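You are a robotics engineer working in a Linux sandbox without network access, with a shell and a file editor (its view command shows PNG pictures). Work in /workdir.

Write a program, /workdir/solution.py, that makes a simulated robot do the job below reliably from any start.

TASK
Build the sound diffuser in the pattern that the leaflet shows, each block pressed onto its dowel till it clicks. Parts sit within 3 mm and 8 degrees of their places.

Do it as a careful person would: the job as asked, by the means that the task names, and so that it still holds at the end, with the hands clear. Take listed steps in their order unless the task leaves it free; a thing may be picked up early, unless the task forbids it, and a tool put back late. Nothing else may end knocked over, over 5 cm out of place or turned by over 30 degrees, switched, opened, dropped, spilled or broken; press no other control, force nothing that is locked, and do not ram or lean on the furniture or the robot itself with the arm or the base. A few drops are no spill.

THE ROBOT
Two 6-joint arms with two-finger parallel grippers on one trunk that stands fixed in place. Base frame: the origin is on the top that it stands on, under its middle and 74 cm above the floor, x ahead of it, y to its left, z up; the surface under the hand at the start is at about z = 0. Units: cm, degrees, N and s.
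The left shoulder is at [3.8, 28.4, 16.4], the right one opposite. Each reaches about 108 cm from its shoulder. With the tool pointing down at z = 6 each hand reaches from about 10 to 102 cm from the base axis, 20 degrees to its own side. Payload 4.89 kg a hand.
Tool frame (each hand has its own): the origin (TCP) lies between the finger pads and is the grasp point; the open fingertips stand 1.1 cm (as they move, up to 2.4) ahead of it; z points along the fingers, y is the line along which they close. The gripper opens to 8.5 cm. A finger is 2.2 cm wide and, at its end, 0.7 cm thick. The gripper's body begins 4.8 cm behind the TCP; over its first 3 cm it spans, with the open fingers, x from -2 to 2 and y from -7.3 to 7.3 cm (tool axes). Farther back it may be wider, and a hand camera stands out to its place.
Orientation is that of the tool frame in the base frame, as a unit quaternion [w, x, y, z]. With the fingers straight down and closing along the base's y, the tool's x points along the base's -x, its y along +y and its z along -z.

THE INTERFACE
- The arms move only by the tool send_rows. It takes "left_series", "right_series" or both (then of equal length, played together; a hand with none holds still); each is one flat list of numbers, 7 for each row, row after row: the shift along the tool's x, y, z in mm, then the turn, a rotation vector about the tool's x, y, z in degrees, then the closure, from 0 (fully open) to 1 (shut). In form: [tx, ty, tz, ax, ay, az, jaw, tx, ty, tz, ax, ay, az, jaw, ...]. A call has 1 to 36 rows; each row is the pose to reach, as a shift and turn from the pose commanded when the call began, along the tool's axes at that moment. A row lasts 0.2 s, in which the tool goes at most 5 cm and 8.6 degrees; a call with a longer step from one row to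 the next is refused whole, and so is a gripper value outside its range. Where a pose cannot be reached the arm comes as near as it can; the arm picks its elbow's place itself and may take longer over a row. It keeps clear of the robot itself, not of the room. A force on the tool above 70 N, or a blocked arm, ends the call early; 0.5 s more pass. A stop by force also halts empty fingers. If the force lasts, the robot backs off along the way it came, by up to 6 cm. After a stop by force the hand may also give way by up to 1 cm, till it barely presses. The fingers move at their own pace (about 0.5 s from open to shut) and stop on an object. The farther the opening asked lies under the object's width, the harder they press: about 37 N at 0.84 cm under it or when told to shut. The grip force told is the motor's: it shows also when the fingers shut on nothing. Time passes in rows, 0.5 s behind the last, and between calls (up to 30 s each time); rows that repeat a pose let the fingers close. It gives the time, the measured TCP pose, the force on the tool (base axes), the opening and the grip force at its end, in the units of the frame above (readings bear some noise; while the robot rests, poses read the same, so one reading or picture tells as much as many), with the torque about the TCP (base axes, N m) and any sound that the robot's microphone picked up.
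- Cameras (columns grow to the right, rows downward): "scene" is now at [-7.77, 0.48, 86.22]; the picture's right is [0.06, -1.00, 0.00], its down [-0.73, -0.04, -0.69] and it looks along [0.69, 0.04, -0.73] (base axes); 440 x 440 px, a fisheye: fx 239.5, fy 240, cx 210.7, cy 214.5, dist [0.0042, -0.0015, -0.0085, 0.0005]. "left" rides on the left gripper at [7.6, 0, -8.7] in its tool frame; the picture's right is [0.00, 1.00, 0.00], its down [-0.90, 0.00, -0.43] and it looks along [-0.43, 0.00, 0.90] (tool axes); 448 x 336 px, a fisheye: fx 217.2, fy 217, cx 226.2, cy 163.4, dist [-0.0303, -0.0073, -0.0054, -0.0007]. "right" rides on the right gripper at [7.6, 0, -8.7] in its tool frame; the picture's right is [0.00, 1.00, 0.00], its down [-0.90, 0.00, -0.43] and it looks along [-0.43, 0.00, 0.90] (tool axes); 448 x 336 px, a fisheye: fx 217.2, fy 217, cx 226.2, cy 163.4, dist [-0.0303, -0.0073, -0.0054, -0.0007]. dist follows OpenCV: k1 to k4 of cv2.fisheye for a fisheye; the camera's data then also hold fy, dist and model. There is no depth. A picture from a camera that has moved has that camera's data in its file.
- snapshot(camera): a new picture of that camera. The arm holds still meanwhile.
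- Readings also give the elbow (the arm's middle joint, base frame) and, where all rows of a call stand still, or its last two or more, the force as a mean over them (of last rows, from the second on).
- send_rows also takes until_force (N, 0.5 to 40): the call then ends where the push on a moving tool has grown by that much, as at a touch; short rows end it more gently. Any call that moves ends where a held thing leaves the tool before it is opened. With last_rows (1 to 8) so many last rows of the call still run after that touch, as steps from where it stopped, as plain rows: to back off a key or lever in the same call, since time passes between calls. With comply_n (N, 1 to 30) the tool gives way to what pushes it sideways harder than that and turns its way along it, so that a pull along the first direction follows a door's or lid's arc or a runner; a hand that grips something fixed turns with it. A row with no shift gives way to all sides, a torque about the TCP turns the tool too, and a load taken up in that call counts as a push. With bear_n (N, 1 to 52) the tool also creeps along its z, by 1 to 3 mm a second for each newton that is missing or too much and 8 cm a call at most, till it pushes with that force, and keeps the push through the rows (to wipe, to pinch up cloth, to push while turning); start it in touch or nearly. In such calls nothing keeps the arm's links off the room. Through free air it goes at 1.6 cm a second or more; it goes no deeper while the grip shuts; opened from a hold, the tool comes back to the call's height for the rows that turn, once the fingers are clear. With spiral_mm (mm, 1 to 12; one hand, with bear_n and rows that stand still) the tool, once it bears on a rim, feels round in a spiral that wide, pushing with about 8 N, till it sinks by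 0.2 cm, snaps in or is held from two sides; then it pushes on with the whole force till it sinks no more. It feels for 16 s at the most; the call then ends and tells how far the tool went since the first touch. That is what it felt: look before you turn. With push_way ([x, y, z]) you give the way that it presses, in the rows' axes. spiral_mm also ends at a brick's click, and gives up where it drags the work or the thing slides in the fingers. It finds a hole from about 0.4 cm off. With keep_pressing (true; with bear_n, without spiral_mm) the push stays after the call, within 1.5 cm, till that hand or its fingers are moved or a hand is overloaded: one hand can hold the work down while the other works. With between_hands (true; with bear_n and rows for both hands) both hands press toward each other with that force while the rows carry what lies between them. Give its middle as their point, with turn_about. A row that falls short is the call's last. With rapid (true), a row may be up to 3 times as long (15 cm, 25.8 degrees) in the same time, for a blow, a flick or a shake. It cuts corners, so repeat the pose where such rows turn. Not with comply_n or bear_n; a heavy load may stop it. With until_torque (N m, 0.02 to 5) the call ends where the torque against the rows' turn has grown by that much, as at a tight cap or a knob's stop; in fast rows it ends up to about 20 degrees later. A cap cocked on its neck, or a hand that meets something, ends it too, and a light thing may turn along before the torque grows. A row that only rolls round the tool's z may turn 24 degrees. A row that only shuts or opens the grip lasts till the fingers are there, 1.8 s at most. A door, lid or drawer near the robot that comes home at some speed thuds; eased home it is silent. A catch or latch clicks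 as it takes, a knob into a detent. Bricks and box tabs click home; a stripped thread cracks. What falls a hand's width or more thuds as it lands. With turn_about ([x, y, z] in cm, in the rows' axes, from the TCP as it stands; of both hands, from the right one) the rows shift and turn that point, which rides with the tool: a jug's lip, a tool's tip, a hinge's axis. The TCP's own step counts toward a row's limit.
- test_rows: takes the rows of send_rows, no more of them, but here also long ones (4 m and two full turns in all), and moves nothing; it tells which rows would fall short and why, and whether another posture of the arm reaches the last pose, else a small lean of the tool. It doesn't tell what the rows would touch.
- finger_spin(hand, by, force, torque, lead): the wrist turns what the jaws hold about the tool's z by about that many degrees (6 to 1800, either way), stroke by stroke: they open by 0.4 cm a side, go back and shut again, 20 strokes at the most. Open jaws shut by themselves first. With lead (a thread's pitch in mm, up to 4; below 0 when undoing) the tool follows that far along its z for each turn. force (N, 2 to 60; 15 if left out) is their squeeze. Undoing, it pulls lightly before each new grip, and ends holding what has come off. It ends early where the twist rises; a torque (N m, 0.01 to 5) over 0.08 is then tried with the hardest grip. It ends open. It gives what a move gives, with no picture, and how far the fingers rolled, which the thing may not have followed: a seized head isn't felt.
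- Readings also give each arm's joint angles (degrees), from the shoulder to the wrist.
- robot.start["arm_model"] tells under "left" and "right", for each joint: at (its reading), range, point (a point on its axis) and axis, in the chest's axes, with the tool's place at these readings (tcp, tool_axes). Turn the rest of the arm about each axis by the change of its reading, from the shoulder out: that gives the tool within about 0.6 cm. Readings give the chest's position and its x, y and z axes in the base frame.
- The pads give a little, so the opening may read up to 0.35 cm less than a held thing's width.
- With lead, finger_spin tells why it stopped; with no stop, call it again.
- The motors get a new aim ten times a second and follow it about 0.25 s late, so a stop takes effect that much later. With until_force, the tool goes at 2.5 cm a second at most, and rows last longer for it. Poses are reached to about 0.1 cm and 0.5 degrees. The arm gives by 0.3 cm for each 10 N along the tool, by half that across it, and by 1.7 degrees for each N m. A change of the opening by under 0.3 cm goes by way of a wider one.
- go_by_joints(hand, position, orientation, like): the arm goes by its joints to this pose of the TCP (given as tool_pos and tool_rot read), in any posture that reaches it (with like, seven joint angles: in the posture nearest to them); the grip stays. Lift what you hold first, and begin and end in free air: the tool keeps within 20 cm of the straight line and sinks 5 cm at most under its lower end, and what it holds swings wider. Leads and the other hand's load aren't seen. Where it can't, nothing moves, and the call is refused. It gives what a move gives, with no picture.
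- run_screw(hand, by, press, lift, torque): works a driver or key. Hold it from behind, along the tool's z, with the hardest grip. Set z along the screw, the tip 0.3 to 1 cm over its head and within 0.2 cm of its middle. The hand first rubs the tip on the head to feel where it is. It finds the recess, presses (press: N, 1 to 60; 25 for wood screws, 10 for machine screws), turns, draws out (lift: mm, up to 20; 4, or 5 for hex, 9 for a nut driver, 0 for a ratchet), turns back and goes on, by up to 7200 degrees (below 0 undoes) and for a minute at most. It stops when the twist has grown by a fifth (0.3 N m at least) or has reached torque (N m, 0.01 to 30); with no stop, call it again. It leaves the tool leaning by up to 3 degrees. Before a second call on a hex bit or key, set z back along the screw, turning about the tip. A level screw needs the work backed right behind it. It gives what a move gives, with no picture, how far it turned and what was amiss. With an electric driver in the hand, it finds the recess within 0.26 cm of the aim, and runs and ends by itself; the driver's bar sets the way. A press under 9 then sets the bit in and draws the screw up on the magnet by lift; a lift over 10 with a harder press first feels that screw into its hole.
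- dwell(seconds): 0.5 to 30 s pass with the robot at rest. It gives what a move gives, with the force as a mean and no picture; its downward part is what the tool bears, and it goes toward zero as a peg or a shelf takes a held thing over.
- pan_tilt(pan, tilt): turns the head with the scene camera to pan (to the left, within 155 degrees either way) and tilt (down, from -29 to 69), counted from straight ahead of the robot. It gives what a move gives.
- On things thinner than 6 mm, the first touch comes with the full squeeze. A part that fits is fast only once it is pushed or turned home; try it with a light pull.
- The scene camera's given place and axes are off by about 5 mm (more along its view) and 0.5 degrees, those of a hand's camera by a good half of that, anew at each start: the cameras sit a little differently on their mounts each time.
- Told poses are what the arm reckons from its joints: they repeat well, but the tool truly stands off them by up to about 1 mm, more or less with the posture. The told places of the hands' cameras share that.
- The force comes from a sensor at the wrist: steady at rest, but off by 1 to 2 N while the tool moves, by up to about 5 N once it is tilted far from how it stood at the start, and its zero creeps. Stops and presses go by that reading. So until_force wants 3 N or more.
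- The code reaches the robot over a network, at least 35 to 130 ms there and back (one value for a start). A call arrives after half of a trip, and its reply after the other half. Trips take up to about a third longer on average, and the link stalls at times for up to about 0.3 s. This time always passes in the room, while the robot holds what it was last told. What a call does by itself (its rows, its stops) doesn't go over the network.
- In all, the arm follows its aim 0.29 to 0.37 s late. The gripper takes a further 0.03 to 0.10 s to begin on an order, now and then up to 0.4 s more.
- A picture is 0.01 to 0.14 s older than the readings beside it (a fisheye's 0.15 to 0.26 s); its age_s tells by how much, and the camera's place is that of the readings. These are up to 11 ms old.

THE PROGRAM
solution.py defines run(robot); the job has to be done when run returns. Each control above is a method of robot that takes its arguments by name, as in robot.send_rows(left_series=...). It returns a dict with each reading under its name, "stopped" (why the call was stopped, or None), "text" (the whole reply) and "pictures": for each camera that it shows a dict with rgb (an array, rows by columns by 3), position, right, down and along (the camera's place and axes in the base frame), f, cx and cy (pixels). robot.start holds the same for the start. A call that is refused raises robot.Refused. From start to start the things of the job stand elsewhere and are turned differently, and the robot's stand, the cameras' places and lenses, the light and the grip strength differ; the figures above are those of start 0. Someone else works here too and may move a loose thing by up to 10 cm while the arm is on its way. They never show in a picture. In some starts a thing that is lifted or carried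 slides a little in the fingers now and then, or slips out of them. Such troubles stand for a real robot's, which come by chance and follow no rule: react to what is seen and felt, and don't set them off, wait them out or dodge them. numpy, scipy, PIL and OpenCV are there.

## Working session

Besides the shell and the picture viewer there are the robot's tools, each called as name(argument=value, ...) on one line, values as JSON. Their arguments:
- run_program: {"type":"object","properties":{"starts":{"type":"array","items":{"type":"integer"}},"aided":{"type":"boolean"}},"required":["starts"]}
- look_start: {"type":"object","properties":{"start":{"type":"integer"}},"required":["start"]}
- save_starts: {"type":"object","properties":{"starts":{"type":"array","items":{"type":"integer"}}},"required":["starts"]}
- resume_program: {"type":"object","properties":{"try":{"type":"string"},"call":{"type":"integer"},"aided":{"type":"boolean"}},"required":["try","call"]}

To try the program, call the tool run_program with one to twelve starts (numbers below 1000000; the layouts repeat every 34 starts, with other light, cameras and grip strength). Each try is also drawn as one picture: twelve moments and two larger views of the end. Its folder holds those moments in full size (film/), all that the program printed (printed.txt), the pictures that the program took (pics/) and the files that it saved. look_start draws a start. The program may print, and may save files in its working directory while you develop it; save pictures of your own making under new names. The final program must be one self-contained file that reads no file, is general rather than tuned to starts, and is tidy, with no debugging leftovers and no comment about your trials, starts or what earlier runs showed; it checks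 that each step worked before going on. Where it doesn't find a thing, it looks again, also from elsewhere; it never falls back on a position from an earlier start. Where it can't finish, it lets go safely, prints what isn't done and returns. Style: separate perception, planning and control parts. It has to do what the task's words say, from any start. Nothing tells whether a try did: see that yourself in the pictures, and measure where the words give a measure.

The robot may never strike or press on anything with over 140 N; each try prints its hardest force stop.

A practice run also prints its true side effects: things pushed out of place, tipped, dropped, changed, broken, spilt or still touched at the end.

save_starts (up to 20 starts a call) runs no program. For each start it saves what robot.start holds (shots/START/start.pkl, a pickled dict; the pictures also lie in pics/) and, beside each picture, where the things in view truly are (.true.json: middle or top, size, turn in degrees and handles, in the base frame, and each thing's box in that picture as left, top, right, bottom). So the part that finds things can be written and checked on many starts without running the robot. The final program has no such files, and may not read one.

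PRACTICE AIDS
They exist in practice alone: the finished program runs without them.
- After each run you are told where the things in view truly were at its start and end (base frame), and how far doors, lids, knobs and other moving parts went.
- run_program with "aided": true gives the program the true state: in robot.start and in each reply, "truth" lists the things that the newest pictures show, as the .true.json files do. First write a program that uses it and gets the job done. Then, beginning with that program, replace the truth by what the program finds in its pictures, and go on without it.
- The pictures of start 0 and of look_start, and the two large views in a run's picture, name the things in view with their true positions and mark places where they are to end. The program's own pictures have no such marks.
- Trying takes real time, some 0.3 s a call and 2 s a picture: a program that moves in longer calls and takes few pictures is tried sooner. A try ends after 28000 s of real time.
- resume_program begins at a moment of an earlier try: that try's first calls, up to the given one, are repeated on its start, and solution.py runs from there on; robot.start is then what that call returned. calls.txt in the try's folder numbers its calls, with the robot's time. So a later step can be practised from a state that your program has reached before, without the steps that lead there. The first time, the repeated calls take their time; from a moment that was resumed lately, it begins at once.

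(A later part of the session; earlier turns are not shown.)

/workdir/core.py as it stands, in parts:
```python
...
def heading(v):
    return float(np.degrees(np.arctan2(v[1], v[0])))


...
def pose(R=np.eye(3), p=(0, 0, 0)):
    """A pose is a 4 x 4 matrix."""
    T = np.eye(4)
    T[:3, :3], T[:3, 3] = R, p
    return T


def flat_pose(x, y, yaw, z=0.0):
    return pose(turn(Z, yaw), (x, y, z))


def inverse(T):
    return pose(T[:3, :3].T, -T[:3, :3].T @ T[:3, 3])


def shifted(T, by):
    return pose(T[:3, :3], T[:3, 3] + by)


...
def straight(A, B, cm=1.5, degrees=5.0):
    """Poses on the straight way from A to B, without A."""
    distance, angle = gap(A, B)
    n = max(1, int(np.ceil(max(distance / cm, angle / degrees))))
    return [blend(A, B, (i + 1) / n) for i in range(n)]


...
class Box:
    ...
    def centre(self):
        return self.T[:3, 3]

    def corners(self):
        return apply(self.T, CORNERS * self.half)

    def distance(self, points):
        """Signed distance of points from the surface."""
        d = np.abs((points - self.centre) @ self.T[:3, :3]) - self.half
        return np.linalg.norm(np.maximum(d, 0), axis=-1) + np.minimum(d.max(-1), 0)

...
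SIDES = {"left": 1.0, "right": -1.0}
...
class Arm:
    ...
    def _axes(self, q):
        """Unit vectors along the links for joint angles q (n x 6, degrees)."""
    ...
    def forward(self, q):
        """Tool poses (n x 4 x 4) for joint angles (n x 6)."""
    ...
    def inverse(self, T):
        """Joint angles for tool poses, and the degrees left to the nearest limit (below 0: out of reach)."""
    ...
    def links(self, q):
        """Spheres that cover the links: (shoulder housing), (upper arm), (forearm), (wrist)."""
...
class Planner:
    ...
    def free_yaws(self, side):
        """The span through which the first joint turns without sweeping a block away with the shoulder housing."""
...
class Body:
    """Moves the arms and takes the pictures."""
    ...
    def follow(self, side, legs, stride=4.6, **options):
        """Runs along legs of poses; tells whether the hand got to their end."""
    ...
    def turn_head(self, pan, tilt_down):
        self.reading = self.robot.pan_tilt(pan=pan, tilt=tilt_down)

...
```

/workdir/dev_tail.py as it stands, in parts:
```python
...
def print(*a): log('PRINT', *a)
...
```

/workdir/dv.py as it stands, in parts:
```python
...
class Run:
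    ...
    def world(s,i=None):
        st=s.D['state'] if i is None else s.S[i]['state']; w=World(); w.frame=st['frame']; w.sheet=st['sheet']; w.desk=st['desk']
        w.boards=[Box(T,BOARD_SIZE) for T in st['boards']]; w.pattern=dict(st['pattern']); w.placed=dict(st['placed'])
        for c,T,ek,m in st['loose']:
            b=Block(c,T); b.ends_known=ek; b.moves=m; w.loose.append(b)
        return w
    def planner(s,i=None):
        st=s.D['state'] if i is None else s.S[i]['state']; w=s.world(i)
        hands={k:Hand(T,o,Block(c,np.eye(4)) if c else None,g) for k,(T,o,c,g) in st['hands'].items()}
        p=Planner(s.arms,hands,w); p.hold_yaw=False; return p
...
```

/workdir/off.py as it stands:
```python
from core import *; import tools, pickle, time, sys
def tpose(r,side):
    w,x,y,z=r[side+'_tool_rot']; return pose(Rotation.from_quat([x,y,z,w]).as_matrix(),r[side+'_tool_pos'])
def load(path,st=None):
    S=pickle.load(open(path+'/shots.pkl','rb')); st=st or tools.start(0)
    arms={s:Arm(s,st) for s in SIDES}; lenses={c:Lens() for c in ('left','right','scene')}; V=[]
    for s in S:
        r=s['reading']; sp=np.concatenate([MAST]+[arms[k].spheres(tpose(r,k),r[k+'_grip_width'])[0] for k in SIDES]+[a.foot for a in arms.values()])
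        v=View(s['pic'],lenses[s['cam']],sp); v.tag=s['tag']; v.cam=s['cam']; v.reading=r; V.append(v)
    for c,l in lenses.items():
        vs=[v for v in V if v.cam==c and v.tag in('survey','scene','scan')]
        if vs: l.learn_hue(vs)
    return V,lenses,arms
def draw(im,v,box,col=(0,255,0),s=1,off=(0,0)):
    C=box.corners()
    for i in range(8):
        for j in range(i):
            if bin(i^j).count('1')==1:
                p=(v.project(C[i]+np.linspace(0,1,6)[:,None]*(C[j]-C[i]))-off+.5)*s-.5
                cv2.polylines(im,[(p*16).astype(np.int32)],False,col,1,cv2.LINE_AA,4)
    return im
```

```bash
cd /workdir; ./sm 014 130 6; ./tl 014_start9 0 420 "held|frame \(|hole|look_at" 140 | tail -50
```

```text
== 014_start11
[677 p70] All twelve blocks have clicked home.
[677 p70] END placed 12 calls 249 real 522 cpu 31
== 014_start12
[659 p73] All twelve blocks have clicked home.
[659 p73] END placed 12 calls 256 real 511 cpu 30
== 014_start13
[742 p82] All twelve blocks have clicked home.
[742 p82] END placed 12 calls 291 real 580 cpu 38
== 014_start14
[666 p73] All twelve blocks have clicked home.
[666 p73] END placed 12 calls 257 real 517 cpu 32
== 014_start15
[474 p62] the left hand didn't arrive: stopped in row 10 (left hand): the held thing left the tool; the commanded pose is now the 
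[474 p62] The blue block has slipped out of the left hand.
[770 p88] SHORT r [19.77 30.48 10.21] [19.59, 30.21, 9.79] [64.5, 41.0, 0.0, 69.7, 102.4, 77.2, 57.7] t: 769.5
[798 p91] the right arm can't make way
[926 p101] All twelve blocks have clicked home.
[926 p101] END placed 12 calls 346 real 732 cpu 65
== 014_start17
[670 p72] All twelve blocks have clicked home.
[670 p72] END placed 12 calls 253 real 534 cpu 31
== 014_start18
[744 p87] All twelve blocks have clicked home.
[744 p87] END placed 12 calls 293 real 575 cpu 34
== 014_start19
[108 p30] the right arm can't make way
[183 p34] LOSE cream[22.99 -24.21 2.6] t0 s0.80
[183 p34] the cream block isn't where it was
[724 p77] All twelve blocks have clicked home.
[724 p77] END placed 12 calls 263 real 629 cpu 113
== 014_start4
[109 p29] the right arm can't make way
[803 p88] All twelve blocks have clicked home.
[803 p88] END placed 12 calls 311 real 628 cpu 44
== 014_start6
[368 p52] the left hand didn't arrive: stopped in row 7 (left hand): the held thing left the tool; the commanded pose is now the m
[368 p52] The orange block has slipped out of the left hand.
[606 p73] the right hand didn't arrive: stopped in row 22 (right hand): the arm was blocked (upper arm on something outside); the 
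[613 p73] the right hand didn't arrive: stopped in row 15 (right hand): the arm was blocked (upper arm on something outside); the 
[978 p103] All twelve blocks have clicked home.
[978 p103] END placed 12 calls 360 real 718 cpu 41
== 014_start8
[637 p68] All twelve blocks have clicked home.
[637 p68] END placed 12 calls 237 real 509 cpu 30
== 014_start9
[1157 p109] the left hand didn't arrive: stopped in row 10 (left hand): the held thing left the tool; the commanded pose is now th
[1157 p109] The orange block has slipped out of the left hand.
[1223 p117] the block didn't click home
[1587 p135] Stopping: DEV LIMIT
[1592 p135] Not done: the dowels at (row, column) [(0, 0), (0, 1), (0, 3), (1, 0), (1, 2), (2, 1), (2, 3)] have no block.
[1592 p135] END placed 5 calls 491 real 1363 cpu 69
[152 p33] pick (right, cream[38.42 -18.7 2.22] t19 s0.89, 7.4, tilt, 19, pitch, 0) 0.4s
[160 p34] tracked cream[38.45 -18.68 2.25] t19 s0.89 True 8
[160 p34] pick (right, cream[38.45 -18.68 2.25] t19 s0.89, 7.4, tilt, 19, pitch, 0) 0.4s
[184 p36] send r 12 p [40.37, -4.91, 5.11] F [0.0, 1.3, 0.5] w 4.5 17 (right hand): F by a snap
[184 p36] ERR r cream [-0.02 -0.02 0.16] spirals 0 pitch 0
[189 p36] PLACED (0, 2) cream 2
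[189 p36] pick (right, blue[21.71 -5.25 4.] t0 s0.97, 7.4, tilt, 0, pitch, 0) 1.5s
[193 p37] tracked blue[21.75 -5.28 4.] t0 s0.97 True 8
[193 p37] pick (right, blue[21.75 -5.28 4.] t0 s0.97, 7.4, tilt, 0, pitch, 0) 1.4s
[205 p38] set_down (([15.82, -5.98, 7.75]), 0) 0.2s
[208 p39] set_down (([15.78, -6.07, 7.71]), 0) 0.2s
[213 p39] send r 4 p [15.86, -6.11, 7.54] F [0.7, 0.4, 0.2] w 4.5 16 (right hand): F by a None
[218 p39] pick (left, blue[32.78 38.27 5.1] t0 s0.94, 7.4, tilt, 15, pitch, 15) 1.4s
[227 p40] tracked blue[32.83 38.26 5.1] t0 s0.94 True 8
[227 p40] pick (left, blue[32.83 38.26 5.1] t0 s0.94, 7.4, tilt, 15, pitch, 15) 1.5s
[240 p40] PRINT The blue block has slipped out of the left hand.
[260 p43] add [32.78 38.34 3.] {}
[260 p43] pick (left, blue[32.64 38.42 5.1] t0 s1.02, 7.4, tilt, 15, pitch, 15) 1.5s
[267 p44] tracked blue[32.64 38.42 5.1] t0 s1.02 True 4
[267 p44] pick (left, blue[32.64 38.42 5.1] t0 s1.02, 7.4, tilt, 15, pitch, 15) 1.4s
[279 p45] set_down (([56.22, 44.15, 7.49]), 15) 0.2s
[283 p46] set_down (([56.26, 44.1 , 7.49]), 15) 0.2s
[288 p46] send l 4 p [56.24, 44.07, 7.41] F [-0.1, 1.3, 1.2] w 4.5 15 (left hand): F by as None
[293 p46] pick (right, orange[19.84 -24.42 3.08] t15 s0.89, 7.4, tilt, 17, pitch, 32) 1.2s
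[302 p47] tracked orange[19.84 -24.42 3.16] t12 s0.89 True 8
[302 p47] pick (right, orange[19.84 -24.42 3.16] t12 s0.89, 7.4, tilt, 20, pitch, 32) 1.1s
[313 p48] set_down (([34.2 , -26.36, 5.67]), 32) 0.2s
[317 p49] set_down (([36.61, -26.3 , 5.68]), 32) 0.2s
[322 p49] send r 4 p [36.65, -26.34, 5.72] F [0.7, 1.0, -0.2] w 4.5 15 (right hand): F by a None
[327 p49] pick (right, blue[16.07 -6.04 4.] t0 s0.97, 7.4, tilt, 0, pitch, 0) 1.1s
[332 p50] tracked blue[16.04 -6.1 4.] t0 s0.97 True 1
[332 p50] pick (right, blue[16.04 -6.1 4.] t0 s0.97, 7.4, tilt, 0, pitch, 0) 1.0s
[343 p51] set_down (([16.03, -5.92, 7.71]), 0) 0.2s
[346 p52] set_down (([16. , -5.89, 7.73]), 0) 0.2s
[351 p52] send r 4 p [16.04, -5.82, 7.52] F [0.7, 0.9, 0.0] w 4.5 16 (right hand): F by a None
[356 p52] pick (right, orange[36.04 -26.04 3.85] t0 s0.89, 7.4, tilt, 0, pitch, 0) 1.2s
[360 p53] tracked orange[36.33 -26.21 3.85] t0 s0.89 True 1
[360 p53] pick (right, orange[36.33 -26.21 3.85] t0 s0.89, 7.4, tilt, 0, pitch, 0) 1.1s
[371 p54] set_down (([36.09, -26.02, 6.31]), 0) 0.2s
[374 p55] set_down (([36.07, -26.04, 6.26]), 0) 0.2s
[380 p55] send r 4 p [36.15, -25.96, 6.09] F [0.7, 0.9, 0.3] w 4.5 16 (right hand): F by a None
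[385 p55] pick (right, blue[16.02 -5.94 4.] t0 s0.97, 7.4, tilt, 0, pitch, 0) 1.3s
[389 p56] tracked blue[15.95 -5.97 4.] t0 s0.97 True 1
[389 p56] pick (right, blue[15.95 -5.97 4.] t0 s0.97, 7.4, tilt, 0, pitch, 0) 1.2s
[401 p57] set_down (([15.95, -5.91, 7.62]), 0) 0.2s
[403 p58] set_down (([15.97, -5.89, 8.03]), 0) 0.2s
[409 p58] send r 4 p [15.95, -5.88, 7.86] F [1.0, 1.1, 0.2] w 4.5 16 (right hand): F by a None
[414 p58] pick (right, orange[36.09 -25.93 3.85] t0 s0.89, 7.4, tilt, 0, pitch, 0) 1.3s
[418 p59] LOSE orange[36.09 -25.93 3.85] t0 s0.89
[418 p59] PRINT Trying again: the orange block isnt where it was
```

```bash
cd /workdir; ./lg 014_start9 | sed -n 1,20p | cut -c1-160; python3 why.py 014_start9 36; python3 bind.py 014_start9 36 | cut -c1-170 | head -8
```

```text
[16 p8] shoulders ['blue[21.73 -5.15 4.] t0 s1.02', 'blue[31.37 -53.41 2.25] t90 s0.81', 'blue[32.87 37.85 5.85] t0 s0.49', 'black[33.88 -66.09 3.38] t89 s0.39'
[82 p27] look_at [35.83 -2.46 2.] 25 3 of 3
[106 p30] look_at [35.83 -2.46 2.] 25 3 of 3
[106 p30] add None {}
[106 p30] survey ((-63.5), (53.5)) [35.75 -2.51] -91.9 aoabecubabecubaoecubaoab [([0.07, -0.2 , -0.15]), ([-0.06, -0.01, 0.44]), ([0., 0., 0.])] 
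 orange[23.16 -37.41 3.85] t0 s0.93
 orange[28.44 24.94 3.85] t0 s0.93
 orange[19.84 -24.42 3.08] t15 s0.89
 blue[31.34 -53.54 2.25] t90 s1.01
 blue[21.71 -5.25 4.] t0 s0.97
 blue[32.78 38.27 5.1] t0 s0.94
 black[47.87 -42.28 6.35] t0 s0.99
 black[44.01 28.88 6.35] t0 s0.98
 black[61.51 -29.55 2.25] t90 s0.93
 cream[42.74 43.88 2.03] t18 s0.94
 cream[38.42 -18.7 2.22] t19 s0.89
 cream[19.43 38.24 2.01] t17 s0.87
[106 p30] pick ('left', 'cream[42.74 43.88 2.03] t18 s0.94', 7.4, 'tilt', 18, 'pitch', 0) 0.5s
[124 p31] hole cream 1 0.022 t 18
[124 p31] tracked cream[42.7 43.89 2.05] t18 s0.94 True 8
(np.float64(-63.5), np.float64(53.5)) [57.2  7.5  0. ]
cream [19.43 38.24  2.01] [-0.2   0.2   0.96] False
left yaws (np.float64(-126.0), np.float64(126.0)) [-15.  -5.  60.  55.  90.  -0.]
right yaws (np.float64(-126.0), np.float64(126.0)) [ 47.  -8. 129. 120.  90.  -5.]
[(('left', 'later'), 4), (('left', 'reach'), 40), (('left', 'shut', -1), 5), (('left', 'shut', -2), 2), (('left', 'shut', -3), 12), (('left', 'shut', 0), 9), (('right', 'later'), 4), (('right', 'reach'), 26), (('right', 'shut', -1), 1), (('right', 'shut', -2), 2), (('right', 'shut', -3), 28), (('right', 'shut', 0), 11)]
(np.float64(-63.5), np.float64(53.5)) [57.2  7.5  0. ] [(np.float64(-126.0), np.float64(126.0)), (np.float64(-126.0), np.float64(126.0))]
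cream [19.43 38.24  2.01] [-0.2   0.2   0.96] False
right 16 32 56 {'boardH': 0.1} [66.0, 49.0, 68.0, 120.0, 75.0, -73.0]
left 42 58 14 {'boardH': 0.0} [2.0, -5.0, 150.0, 109.0, 114.0, -31.0]
right 42 58 31 {'boardH': 0.0} [59.0, 50.0, 78.0, 135.0, 49.0, 102.0]
left 29 45 8 {'boardH': -0.1} [-5.0, -20.0, 156.0, 115.0, 109.0, -43.0]
left 29 45 9 {'boardH': -0.1} [-4.0, -19.0, 155.0, 114.0, 109.0, -41.0]
left 29 45 8 {'boardH': -0.1} [-5.0, -20.0, 156.0, 115.0, 109.0, 137.0]
```

```bash
cd /workdir && ./tl 014_start6 585 630 "held|frame \(" 230; python3 - <<'E'
from dv import *
R=Run('014_start6'); w=R.world(72); print(w.desk,[(b.colour,b.centre.round(1)) for b in w.loose])
E
```

```text
[589 p73] set_down (([34.7 , -23.74, 4.31]), 45) 0.2s
[594 p73] send r 4 p [34.74, -23.7, 4.29] F [-0.5, 0.6, 1.8] w 4.48 15 (right hand): F by a None
[600 p73] pick (right, blue[36.03 -25.96 3.35] t90 s0.80, 7.4, tilt, 45, pitch, 45) 0.2s
[606 p73] send r p [39.77, -32.4, 14.45] F [0.9, 0.2, 0.9] w 8.51 22 (right hand): the arm was blocked (upper arm on something outside); the commanded pose None
[606 p73] PRINT Trying again: the right hand didnt arrive: stopped in row 22 (right hand): the arm was blocked (upper arm on something outside); the commanded pose is now the measured one
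[606 p73] pick (right, blue[36.03 -25.96 3.35] t90 s0.80, 7.4, tilt, 45, pitch, 45) 0.2s
[613 p73] send r p [39.81, -32.45, 13.93] F [1.1, -0.5, -0.8] w 8.51 15 (right hand): the arm was blocked (upper arm on something outside); the commanded pose None
[613 p73] PRINT Trying again: the right hand didnt arrive: stopped in row 15 (right hand): the arm was blocked (upper arm on something outside); the commanded pose is now the measured one
[613 p73] pick (right, blue[36.03 -25.96 3.35] t90 s0.80, 7.4, tilt, 45, pitch, 45) 0.2s
[615 p74] hole blue 1 0.037 t 90
[615 p74] tracked blue[36.16 -25.83 3.35] t90 s0.80 True 1
[615 p74] pick (right, blue[36.16 -25.83 3.35] t90 s0.80, 7.4, tilt, 45, pitch, 45) 0.2s
[626 p75] set_down (([37.98, -27.82, 7.73]), 45) 0.1s
(np.float64(-63.5), np.float64(53.5)) [('blue', array([36.9, 49.3,  2.3])), ('black', array([ 19. , -35.5,   5.3])), ('black', array([27.7, 26. ,  6.4])), ('black', array([ 60.7, -31.8,   2.3]))]
```

```bash
cd /workdir && python3 - <<'E'
from dv import *
R=Run('014_start6'); p=R.planner(73); w=p.world
print(p.free_yaws('right'))
b=[b for b in w.loose if b.centre[0]<20][0]; print(b.T[:3,3],heading(b.T[:3,0]))
a=R.arms['right']
for i in (72,73):
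    r=R.S[i]['reading']; print(r['t'],r['right_tool_pos'],r['right_joint angles'])
    q=np.array([np.delete(r['right_joint angles'],2)])
    for name,g in zip('hufw',a.links(q)):
        d=b.distance(g[0][:,:3])-g[0][:,3]; print(name,d.min().round(2),g[0][d.argmin()])
T=R.S[73]['state']['hands']['right'][0]
for pos in ([39.77,-32.4,14.45],[39.81,-32.45,13.93]):
    q=a.inverse(pose(T[:3,:3],pos))[0]; print(q)
    for name,g in zip('hu',a.links(q)):
        d=b.distance(g[0][:,:3])-g[0][:,3]; print(name,d.min().round(2),g[0][d.argmin()])
for i in range(len(R.S)):
    for c,T,ek,m in R.S[i]['state']['loose']:
        if c=='black' and T[0,3]<22 and T[1,3]<0 and (i%10==0 or i>88): print(i,T[:3,3],end='; ')
print(a.base,a.shoulder_offset,a.elbow_offset,a.wrist_offset)
E
./lg 014_start6 | grep -E "tracked black\[1" | head -3; grep -E "^(2[0-9][0-9]) (59[0-9]|60[0-9]|61[0-5])" runs/014_start6/calls.txt
```

```text
(np.float64(-33.0), np.float64(126.0))
[ 19.03 -35.5    5.25] 13.481259794558497
589.1 [34.67, -23.66, 7.25] [38.5, 6.7, 0.0, 140.0, 138.4, 134.2, 102.2]
h 8.65 [  3.51 -38.88  16.4    6.2 ]
u 17.87 [ -1.86 -30.63  24.35   5.2 ]
f 14.21 [ 26.29 -24.98  25.85   3.9 ]
w 13.63 [ 27.53 -26.54  25.85   4.3 ]
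615.0 [39.76, -32.47, 9.21] [-25.6, 4.8, 0.0, 127.0, 92.1, 66.2, -154.2]
h 2.06 [ 11.96 -29.57  11.9    4.2 ]
u 9.71 [ 12.57 -29.86  24.37   5.2 ]
f 28.15 [ 35.86 -55.54  32.63   3.9 ]
w 22.03 [ 45.46 -42.48  20.61   4.3 ]
[[ -25.38   -0.51  122.89   82.98   66.22 -153.85]]
h 2.1 [ 10.83 -31.84  16.4    6.2 ]
u 10.03 [ 11.85 -29.51  24.4    5.2 ]
[[ -25.42    0.01  123.28   83.87   66.24 -153.89]]
h 2.1 [ 11.92 -29.55  11.9    4.2 ]
u 9.99 [ 11.92 -29.55  24.4    5.2 ]
10 [ 18.14 -34.79   5.25]; 20 [ 18.14 -34.79   5.25]; 30 [ 19.03 -35.5    5.25]; 40 [ 19.03 -35.5    5.25]; 50 [ 19.03 -35.5    5.25]; 60 [ 19.03 -35.5    5.25]; 70 [ 19.03 -35.5    5.25]; 80 [ 19.03 -35.5    5.25]; 89 [ 19.03 -35.5    5.25]; 90 [ 19.03 -35.5    5.25]; [  6.   -42.01  16.4 ] 13.798007080697374 0.7011382849108133 13.396059611301192
[806 p91] tracked black[18.35 -35.79 5.25] t0 s0.93 False 1
287 590.8 s send_rows
288 594.5 s send_rows
289 595.8 s send_rows
290 597.0 s send_rows
291 599.1 s send_rows
292 600.3 s send_rows
293 605.5 s send_rows
294 609.5 s send_rows
295 613.1 s send_rows
296 615.0 s send_rows
297 615.1 s snapshot
```

```bash
cd /workdir && cp solution.py sol_dev_backup.py && cat core.py > solution.py && cat >> solution.py <<'E'

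def run(robot):
    body = Body(robot)
    things = {}
    def see(r):
        for t in r.get('truth') or []:
            if t['name'] == 'diffuser block': things[tuple(t['centre'])] = t
    see(robot.start)
    def shape_pose(side, q): return body.arms[side].forward(np.array([q], float))[0]
    def goto(side, q, stride=4.0):
        a = body.arms[side]; q0 = a.inverse(body.hands[side].T)[0][0]
        return body.follow(side, [list(a.forward(q0 + np.linspace(0, 1, 30)[1:, None] * (np.array(q) - q0)))], stride)
    for side in SIDES:
        h = body.hands[side]; body.follow(side, [straight(h.T, shifted(h.T, max(0, 40 - h.T[2, 3]) * Z))])
    body.turn_head(0, 65); see(robot.snapshot(camera='scene'))
    best = None
    for t in things.values():
        for side, a in body.arms.items():
            r = np.hypot(*(np.array(t['centre']) - a.base)[:2])
            if t['foot_top_z'][1] > 7.5 and t['tilt'] == 0 and (best is None or r < best[0]): best = (r, side, t)
    r, side, t = best; a = body.arms[side]
    print('target', side, round(r, 1), t['centre'], t['foot_top_z'], t['yaw'])
    body.turn_head(70 * SIDES[side], 65)
    def now():
        for cam in (side, 'scene'):
            c = [u for u in robot.snapshot(camera=cam).get('truth') or [] if u['name'] == 'diffuser block' and u['size'] == t['size'] and np.linalg.norm(np.subtract(u['centre'], t['centre'])) < 7]
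            if c: return c[0]
    def local(t, yaw):
        inward = a._axes(np.array([[yaw, 0, 0, 0, 0, 0.]]))[0][0]; out = np.cross(Z, inward) * a.sign
        c = Box(flat_pose(*t['centre'][:2], t['yaw'], t['centre'][2]), t['size']).corners()[1::2] - a.base
        c = np.stack([c @ out, c @ inward, c[:, 2]], 1); return c[np.argsort(c[:, 0])].round(1).tolist()
    for lean, elbow, w in ((-25, 105, 80), (0, 85, 80), (20, 60, 70), (42, 28, 70)):
        y0 = a.inverse(body.hands[side].T)[0][0][0]
        yaw = next(y for y in np.arange(10., -120, -1) if local(t, y)[0][0] < 8.5)
        goto(side, (max(y0, yaw + 4), *a.inverse(body.hands[side].T)[0][0][1:])); goto(side, (yaw + 4, lean, elbow, w, 90, 0))
        t = now() or t
        while local(t, yaw)[0][0] > -2 and yaw > -95:
            ok = goto(side, (yaw, lean, elbow, w, 90, 0), 1.0); u = now()
            if not ok or (u and np.linalg.norm(np.subtract(u['centre'], t['centre'])) > 0.12):
                print('lean', lean, 'TOUCH yaw', yaw, local(t, yaw)[:2], 'ok' if ok else body.reading['stopped'][:70], u and u['centre']); t = u or t; break
            yaw -= 3
        else: print('lean', lean, 'none till', yaw, local(t, yaw + 3), 'seen', bool(u))
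        goto(side, (yaw + 8, lean, elbow, w, 90, 0))
E
echo ok
```

```text
ok
```

run_program(starts=[6,17,21,32], aided=true)

```text
start 6: the program ran to its end; ended at 82 s after 71 calls; force stops 0; side effects: none; picture: runs/015_start6/film.png
truly, at the start (base frame, cm): diffuser frame middle [28.0, -3.4, 1.6], turned -164.0 degrees; diffuser block middle [30.2, 15.2, 2.6], turned -100.0 degrees; diffuser block middle [46.8, -8.0, 1.5], turned -113.0 degrees; diffuser block middle [43.1, 14.7, 2.6], turned 4.0 degrees; diffuser block middle [35.7, -21.3, 3.9], turned -178.0 degrees; diffuser block middle [26.4, 38.6, 5.1], turned 81.0 degrees; diffuser block middle [16.2, -29.6, 2.3], turned -73.0 degrees; diffuser block middle [37.1, 49.3, 2.3], turned -66.0 degrees; diffuser block middle [42.9, -29.7, 3.9], turned 41.0 degrees; diffuser block middle [51.3, 42.7, 3.6], turned 149.0 degrees; diffuser block middle [60.6, -31.9, 2.3], turned 1.0 degrees; diffuser block middle [27.8, 26.0, 6.4], turned 73.0 degrees; diffuser block middle [18.8, -35.3, 5.3], turned -77.0 degrees; diffuser leaflet middle [67.3, -3.1, 13.3], turned -93.0 degrees; block board middle [38.5, 27.5, 0.6], turned -90.0 degrees; block board middle [38.5, -33.5, 0.6], turned -90.0 degrees
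truly, at the end (base frame, cm): diffuser frame middle [28.0, -3.4, 1.6], turned -164.0 degrees; diffuser block middle [30.2, 15.2, 2.6], turned -100.0 degrees; diffuser block middle [46.8, -8.0, 1.5], turned -113.0 degrees; diffuser block middle [43.1, 14.7, 2.6], turned 4.0 degrees; diffuser block middle [35.7, -21.3, 3.9], turned -178.0 degrees; diffuser block middle [26.4, 38.6, 5.1], turned 81.0 degrees; diffuser block middle [16.2, -29.6, 2.3], turned -73.0 degrees; diffuser block middle [37.1, 49.3, 2.3], turned -66.0 degrees; diffuser block middle [42.9, -29.7, 3.9], turned 41.0 degrees; diffuser block middle [51.3, 42.7, 3.6], turned 149.0 degrees; diffuser block middle [60.6, -31.9, 2.3], turned 1.0 degrees; diffuser block middle [27.8, 26.0, 6.4], turned 73.0 degrees; diffuser block middle [19.5, -36.0, 5.3], turned -81.0 degrees; diffuser leaflet middle [67.3, -3.1, 13.3], turned -93.0 degrees; duster middle [61.8, -89.2, 12.1], its own corners [[74.0, -75.5, 12.1], [49.1, -76.8, 12.1], [50.1, -102.0, 12.1], [75.0, -100.7, 12.1]], 100% lying open; block board middle [38.5, 27.5, 0.6], turned -90.0 degrees
truly, parts that move: film viewer take-up reel turns from 0 (shut) to 360 (open) degrees: 0 at the start, 0 to 0 on the way, 0 at the end
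target right 14.5 [18.8, -35.3, 5.3] [0.0, 10.5] -77.0
lean -25 TOUCH yaw -26.0 [[5.4, 12.0, -5.8], [8.2, 8.5, -5.8]] stopped in row 4 (right hand): the arm was blocked (upper arm on somet [19.0, -35.6, 5.3]
lean 0 TOUCH yaw -27.0 [[5.5, 12.0, -5.8], [8.3, 8.5, -5.8]] ok [19.2, -35.7, 5.3]
lean 20 TOUCH yaw -29.0 [[5.2, 12.2, -5.8], [8.1, 8.8, -5.8]] ok [19.3, -35.9, 5.3]
lean 42 TOUCH yaw -33.0 [[4.6, 12.5, -5.8], [7.7, 9.3, -5.8]] stopped in row 6 (right hand): the arm was blocked (upper arm on somet [19.6, -36.1, 5.3]

start 17: the program ran to its end; ended at 32 s after 29 calls; force stops 0; side effects: dif block is still touched; picture: runs/015_start17/film.png
truly, at the start (base frame, cm): diffuser frame middle [33.4, 2.7, 1.6], turned -103.0 degrees; diffuser block middle [23.3, 21.2, 2.6], turned -122.0 degrees; diffuser block middle [34.8, -33.0, 2.6], turned 91.0 degrees; diffuser block middle [50.3, 45.5, 2.6], turned 121.0 degrees; diffuser block middle [27.4, -39.7, 3.9], turned -161.0 degrees; diffuser block middle [25.0, 41.6, 5.1], turned 139.0 degrees; diffuser block middle [31.2, -15.7, 5.1], turned 72.0 degrees; diffuser block middle [19.5, 32.2, 4.4], turned 25.0 degrees; diffuser block middle [23.6, -14.8, 3.9], turned 175.0 degrees; diffuser block middle [51.9, 37.2, 3.9], turned -109.0 degrees; diffuser block middle [49.4, -11.2, 5.3], turned -164.0 degrees; diffuser block middle [29.7, 53.5, 2.3], turned -156.0 degrees; diffuser block middle [38.3, -14.9, 6.4], turned 169.0 degrees; diffuser leaflet middle [66.7, 7.8, 13.3], turned -91.0 degrees; block board middle [38.5, -28.5, 0.6], turned -90.0 degrees; patch lead middle [60.0, 80.8, 0.3]
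truly, at the end (base frame, cm): diffuser frame middle [33.4, 2.7, 1.6], turned -103.0 degrees; diffuser block middle [23.4, 21.2, 2.6], turned -122.0 degrees; diffuser block middle [34.8, -33.0, 2.6], turned 91.0 degrees; diffuser block middle [50.4, 45.5, 2.6], turned 121.0 degrees; diffuser block middle [27.4, -39.7, 3.9], turned -161.0 degrees; diffuser block middle [25.1, 41.6, 5.1], turned 139.0 degrees; diffuser block middle [31.2, -15.7, 5.1], turned 72.0 degrees; diffuser block middle [20.5, 33.2, 4.6], turned 24.0 degrees; diffuser block middle [23.6, -14.8, 3.9], turned 175.0 degrees; diffuser block middle [52.0, 37.2, 3.9], turned -109.0 degrees; diffuser block middle [49.4, -11.2, 5.3], turned -164.0 degrees; diffuser block middle [29.7, 53.5, 2.3], turned -156.0 degrees; diffuser block middle [38.3, -14.9, 6.4], turned 169.0 degrees; diffuser leaflet middle [66.7, 7.8, 13.3], turned -91.0 degrees; block board middle [38.6, 32.5, 0.6], turned -90.0 degrees
target left 19.0 [25.0, 41.6, 5.1] [1.1, 9.1] 139.0
lean -25 TOUCH yaw -54.0 [[8.5, 17.8, -7.3], [8.9, 13.3, -7.3]] stopped in row 5 (left hand): the arm was blocked (upper arm on someth [25.1, 41.6, 5.1]
lean 0 TOUCH yaw -55.0 [[8.2, 17.9, -7.3], [8.6, 13.4, -7.3]] stopped in row 2 (left hand): the arm was blocked (upper arm on someth [25.1, 41.6, 5.1]
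lean 20 TOUCH yaw -55.0 [[8.2, 17.9, -7.3], [8.6, 13.4, -7.3]] stopped in row 2 (left hand): the arm was blocked (upper arm on someth [25.1, 41.6, 5.1]
lean 42 TOUCH yaw -55.0 [[8.2, 17.9, -7.3], [8.6, 13.4, -7.3]] stopped in row 2 (left hand): the arm was blocked (upper arm on someth [25.1, 41.6, 5.1]

start 21: the program ran to its end; ended at 144 s after 135 calls; force stops 0; side effects: none; picture: runs/015_start21/film.png
truly, at the start (base frame, cm): diffuser frame middle [35.9, 1.6, 1.6], turned -170.0 degrees; diffuser block middle [30.7, 45.8, 2.6], turned -51.0 degrees; diffuser block middle [28.2, -29.8, 2.6], turned 91.0 degrees; diffuser block middle [19.1, 15.5, 1.5], turned 91.0 degrees; diffuser block middle [38.5, -44.9, 3.4], turned 45.0 degrees; diffuser block middle [45.5, 21.8, 5.1], turned 160.0 degrees; diffuser block middle [41.7, -18.0, 5.1], turned -76.0 degrees; diffuser block middle [20.1, 41.2, 4.0], turned 160.0 degrees; diffuser block middle [56.2, -39.4, 3.4], turned 166.0 degrees; diffuser block middle [30.3, 14.4, 2.3], turned -176.0 degrees; diffuser block middle [46.3, -26.6, 6.4], turned -56.0 degrees; diffuser block middle [48.4, 31.2, 6.4], turned 27.0 degrees; diffuser block middle [15.3, -29.1, 2.3], turned -173.0 degrees; diffuser leaflet middle [65.4, -1.8, 13.3], turned -90.0 degrees; block board middle [38.5, 32.5, 0.6], turned -90.0 degrees; block board middle [38.5, -28.5, 0.6], turned -90.0 degrees
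truly, at the end (base frame, cm): diffuser frame middle [35.9, 1.6, 1.6], turned -170.0 degrees; diffuser block middle [28.2, -29.8, 2.6], turned 91.0 degrees; diffuser block middle [19.1, 15.5, 1.5], turned 91.0 degrees; diffuser block middle [38.5, -44.9, 3.4], turned 45.0 degrees; diffuser block middle [45.5, 21.8, 5.1], turned 160.0 degrees; diffuser block middle [41.7, -18.0, 5.1], turned -76.0 degrees; diffuser block middle [56.2, -39.4, 3.4], turned 166.0 degrees; diffuser block middle [30.3, 14.4, 2.3], turned -176.0 degrees; diffuser block middle [46.3, -26.6, 6.4], turned -56.0 degrees; diffuser block middle [48.4, 31.2, 6.4], turned 27.0 degrees; diffuser block middle [15.3, -29.1, 2.3], turned -173.0 degrees; return box leaflet middle [41.9, 95.0, 13.3], turned -90.0 degrees; return box back top flap middle [21.4, 110.5, 1.1], turned to 0.0 degrees (shut 90.0, open 0.0); diffuser leaflet middle [65.4, -1.8, 13.3], turned -90.0 degrees; patch sheet middle [42.2, 141.0, 13.3], turned 90.0 degrees; block board middle [38.5, -28.5, 0.6], turned -90.0 degrees
truly, parts that move: return box back top flap turns from 90 (shut) to 0 (open) degrees: 0 at the start, 0 to 0 on the way, 0 at the end; return box front top flap turns from 90 (shut) to 0 (open) degrees: 0 at the start, 0 to 0 on the way, 0 at the end
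target left 14.1 [20.1, 41.2, 4.0] [0.0, 8.0] 160.0
lean -25 TOUCH yaw -71.0 [[1.5, 15.8, -8.4], [1.6, 11.3, -8.4]] ok [20.1, 41.6, 4.0]
lean 0 TOUCH yaw -72.0 [[1.7, 15.8, -8.4], [1.7, 11.3, -8.4]] ok [20.2, 42.2, 4.0]
lean 20 TOUCH yaw -75.0 [[1.6, 15.9, -8.4], [1.6, 11.4, -8.4]] ok [20.1, 42.6, 4.0]
lean 42 TOUCH yaw -79.0 [[0.9, 15.8, -8.4], [1.1, 11.3, -8.4]] ok [20.1, 42.9, 4.0]

start 32: the program ran to its end; ended at 62 s after 59 calls; force stops 0; side effects: none; picture: runs/015_start32/film.png
truly, at the start (base frame, cm): diffuser frame middle [22.7, -9.1, 1.6], turned 6.0 degrees; diffuser block middle [56.1, 25.1, 2.1], turned -55.0 degrees; diffuser block middle [33.4, -52.0, 2.6], turned -103.0 degrees; diffuser block middle [33.6, 13.5, 2.6], turned 77.0 degrees; diffuser block middle [39.0, -18.7, 2.8], turned 57.0 degrees; diffuser block middle [41.8, 16.4, 5.1], turned -45.0 degrees; diffuser block middle [45.6, -50.6, 5.1], turned -16.0 degrees; diffuser block middle [47.6, 25.5, 5.1], turned -159.0 degrees; diffuser block middle [52.9, -46.7, 3.9], turned -112.0 degrees; diffuser block middle [21.0, 10.2, 3.4], turned -127.0 degrees; diffuser block middle [40.7, -33.6, 6.4], turned 104.0 degrees; diffuser block middle [41.2, -6.7, 5.3], turned -128.0 degrees; diffuser block middle [26.0, -40.8, 6.4], turned -135.0 degrees; diffuser leaflet middle [67.5, -11.4, 13.3], turned -92.0 degrees; block board middle [38.5, -38.5, 0.6], turned -90.0 degrees; film viewer plug middle [19.7, -73.5, 21.5], turned 90.0 degrees
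truly, at the end (base frame, cm): diffuser frame middle [22.7, -9.1, 1.6], turned 6.0 degrees; diffuser block middle [56.1, 25.1, 2.1], turned -55.0 degrees; diffuser block middle [33.4, -52.0, 2.6], turned -103.0 degrees; diffuser block middle [33.6, 13.5, 2.6], turned 77.0 degrees; diffuser block middle [39.0, -18.7, 2.8], turned 57.0 degrees; diffuser block middle [41.8, 16.4, 5.1], turned -45.0 degrees; diffuser block middle [45.6, -50.6, 5.1], turned -16.0 degrees; diffuser block middle [47.6, 25.5, 5.1], turned -159.0 degrees; diffuser block middle [52.9, -46.7, 3.9], turned -112.0 degrees; diffuser block middle [21.0, 10.2, 3.4], turned -127.0 degrees; diffuser block middle [40.7, -33.6, 6.4], turned 104.0 degrees; diffuser block middle [41.2, -6.7, 5.3], turned -128.0 degrees; diffuser block middle [25.6, -41.0, 6.4], turned -127.0 degrees; duster middle [61.9, -94.1, 12.1], its own corners [[74.0, -80.5, 12.1], [49.1, -81.8, 12.1], [50.2, -107.0, 12.1], [75.1, -105.7, 12.1]], 100% lying open; film viewer lamp switch middle [39.0, -101.5, 18.9], turned to -0.0 degrees (shut 0.0, open 40.0); film viewer middle [32.0, -98.0, 22.0], turned 90.0 degrees
truly, parts that move: film viewer take-up reel turns from 0 (shut) to 360 (open) degrees: 0 at the start, 0 to 0 on the way, 0 at the end; film viewer lamp switch turns from 0 (shut) to 40 (open) degrees: -0 at the start, -0 to -0 on the way, -0 at the end; film viewer feed reel turns from 0 (shut) to 360 (open) degrees: 0 at the start, 0 to 0 on the way, 0 at the end
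target right 20.0 [26.0, -40.8, 6.4] [1.1, 11.6] -135.0
lean -25 TOUCH yaw -63.0 [[5.2, 19.8, -4.7], [6.6, 15.5, -4.7]] ok [26.1, -40.9, 6.4]
lean 0 TOUCH yaw -66.0 [[4.1, 20.0, -4.7], [5.8, 15.8, -4.7]] ok [26.1, -41.2, 6.5]
lean 20 TOUCH yaw -66.0 [[3.9, 19.5, -4.7], [5.9, 15.5, -4.7]] ok [25.9, -41.1, 6.5]
lean 42 TOUCH yaw -66.0 [[3.8, 19.3, -4.7], [6.0, 15.3, -4.7]] ok [25.6, -41.1, 6.4]
```

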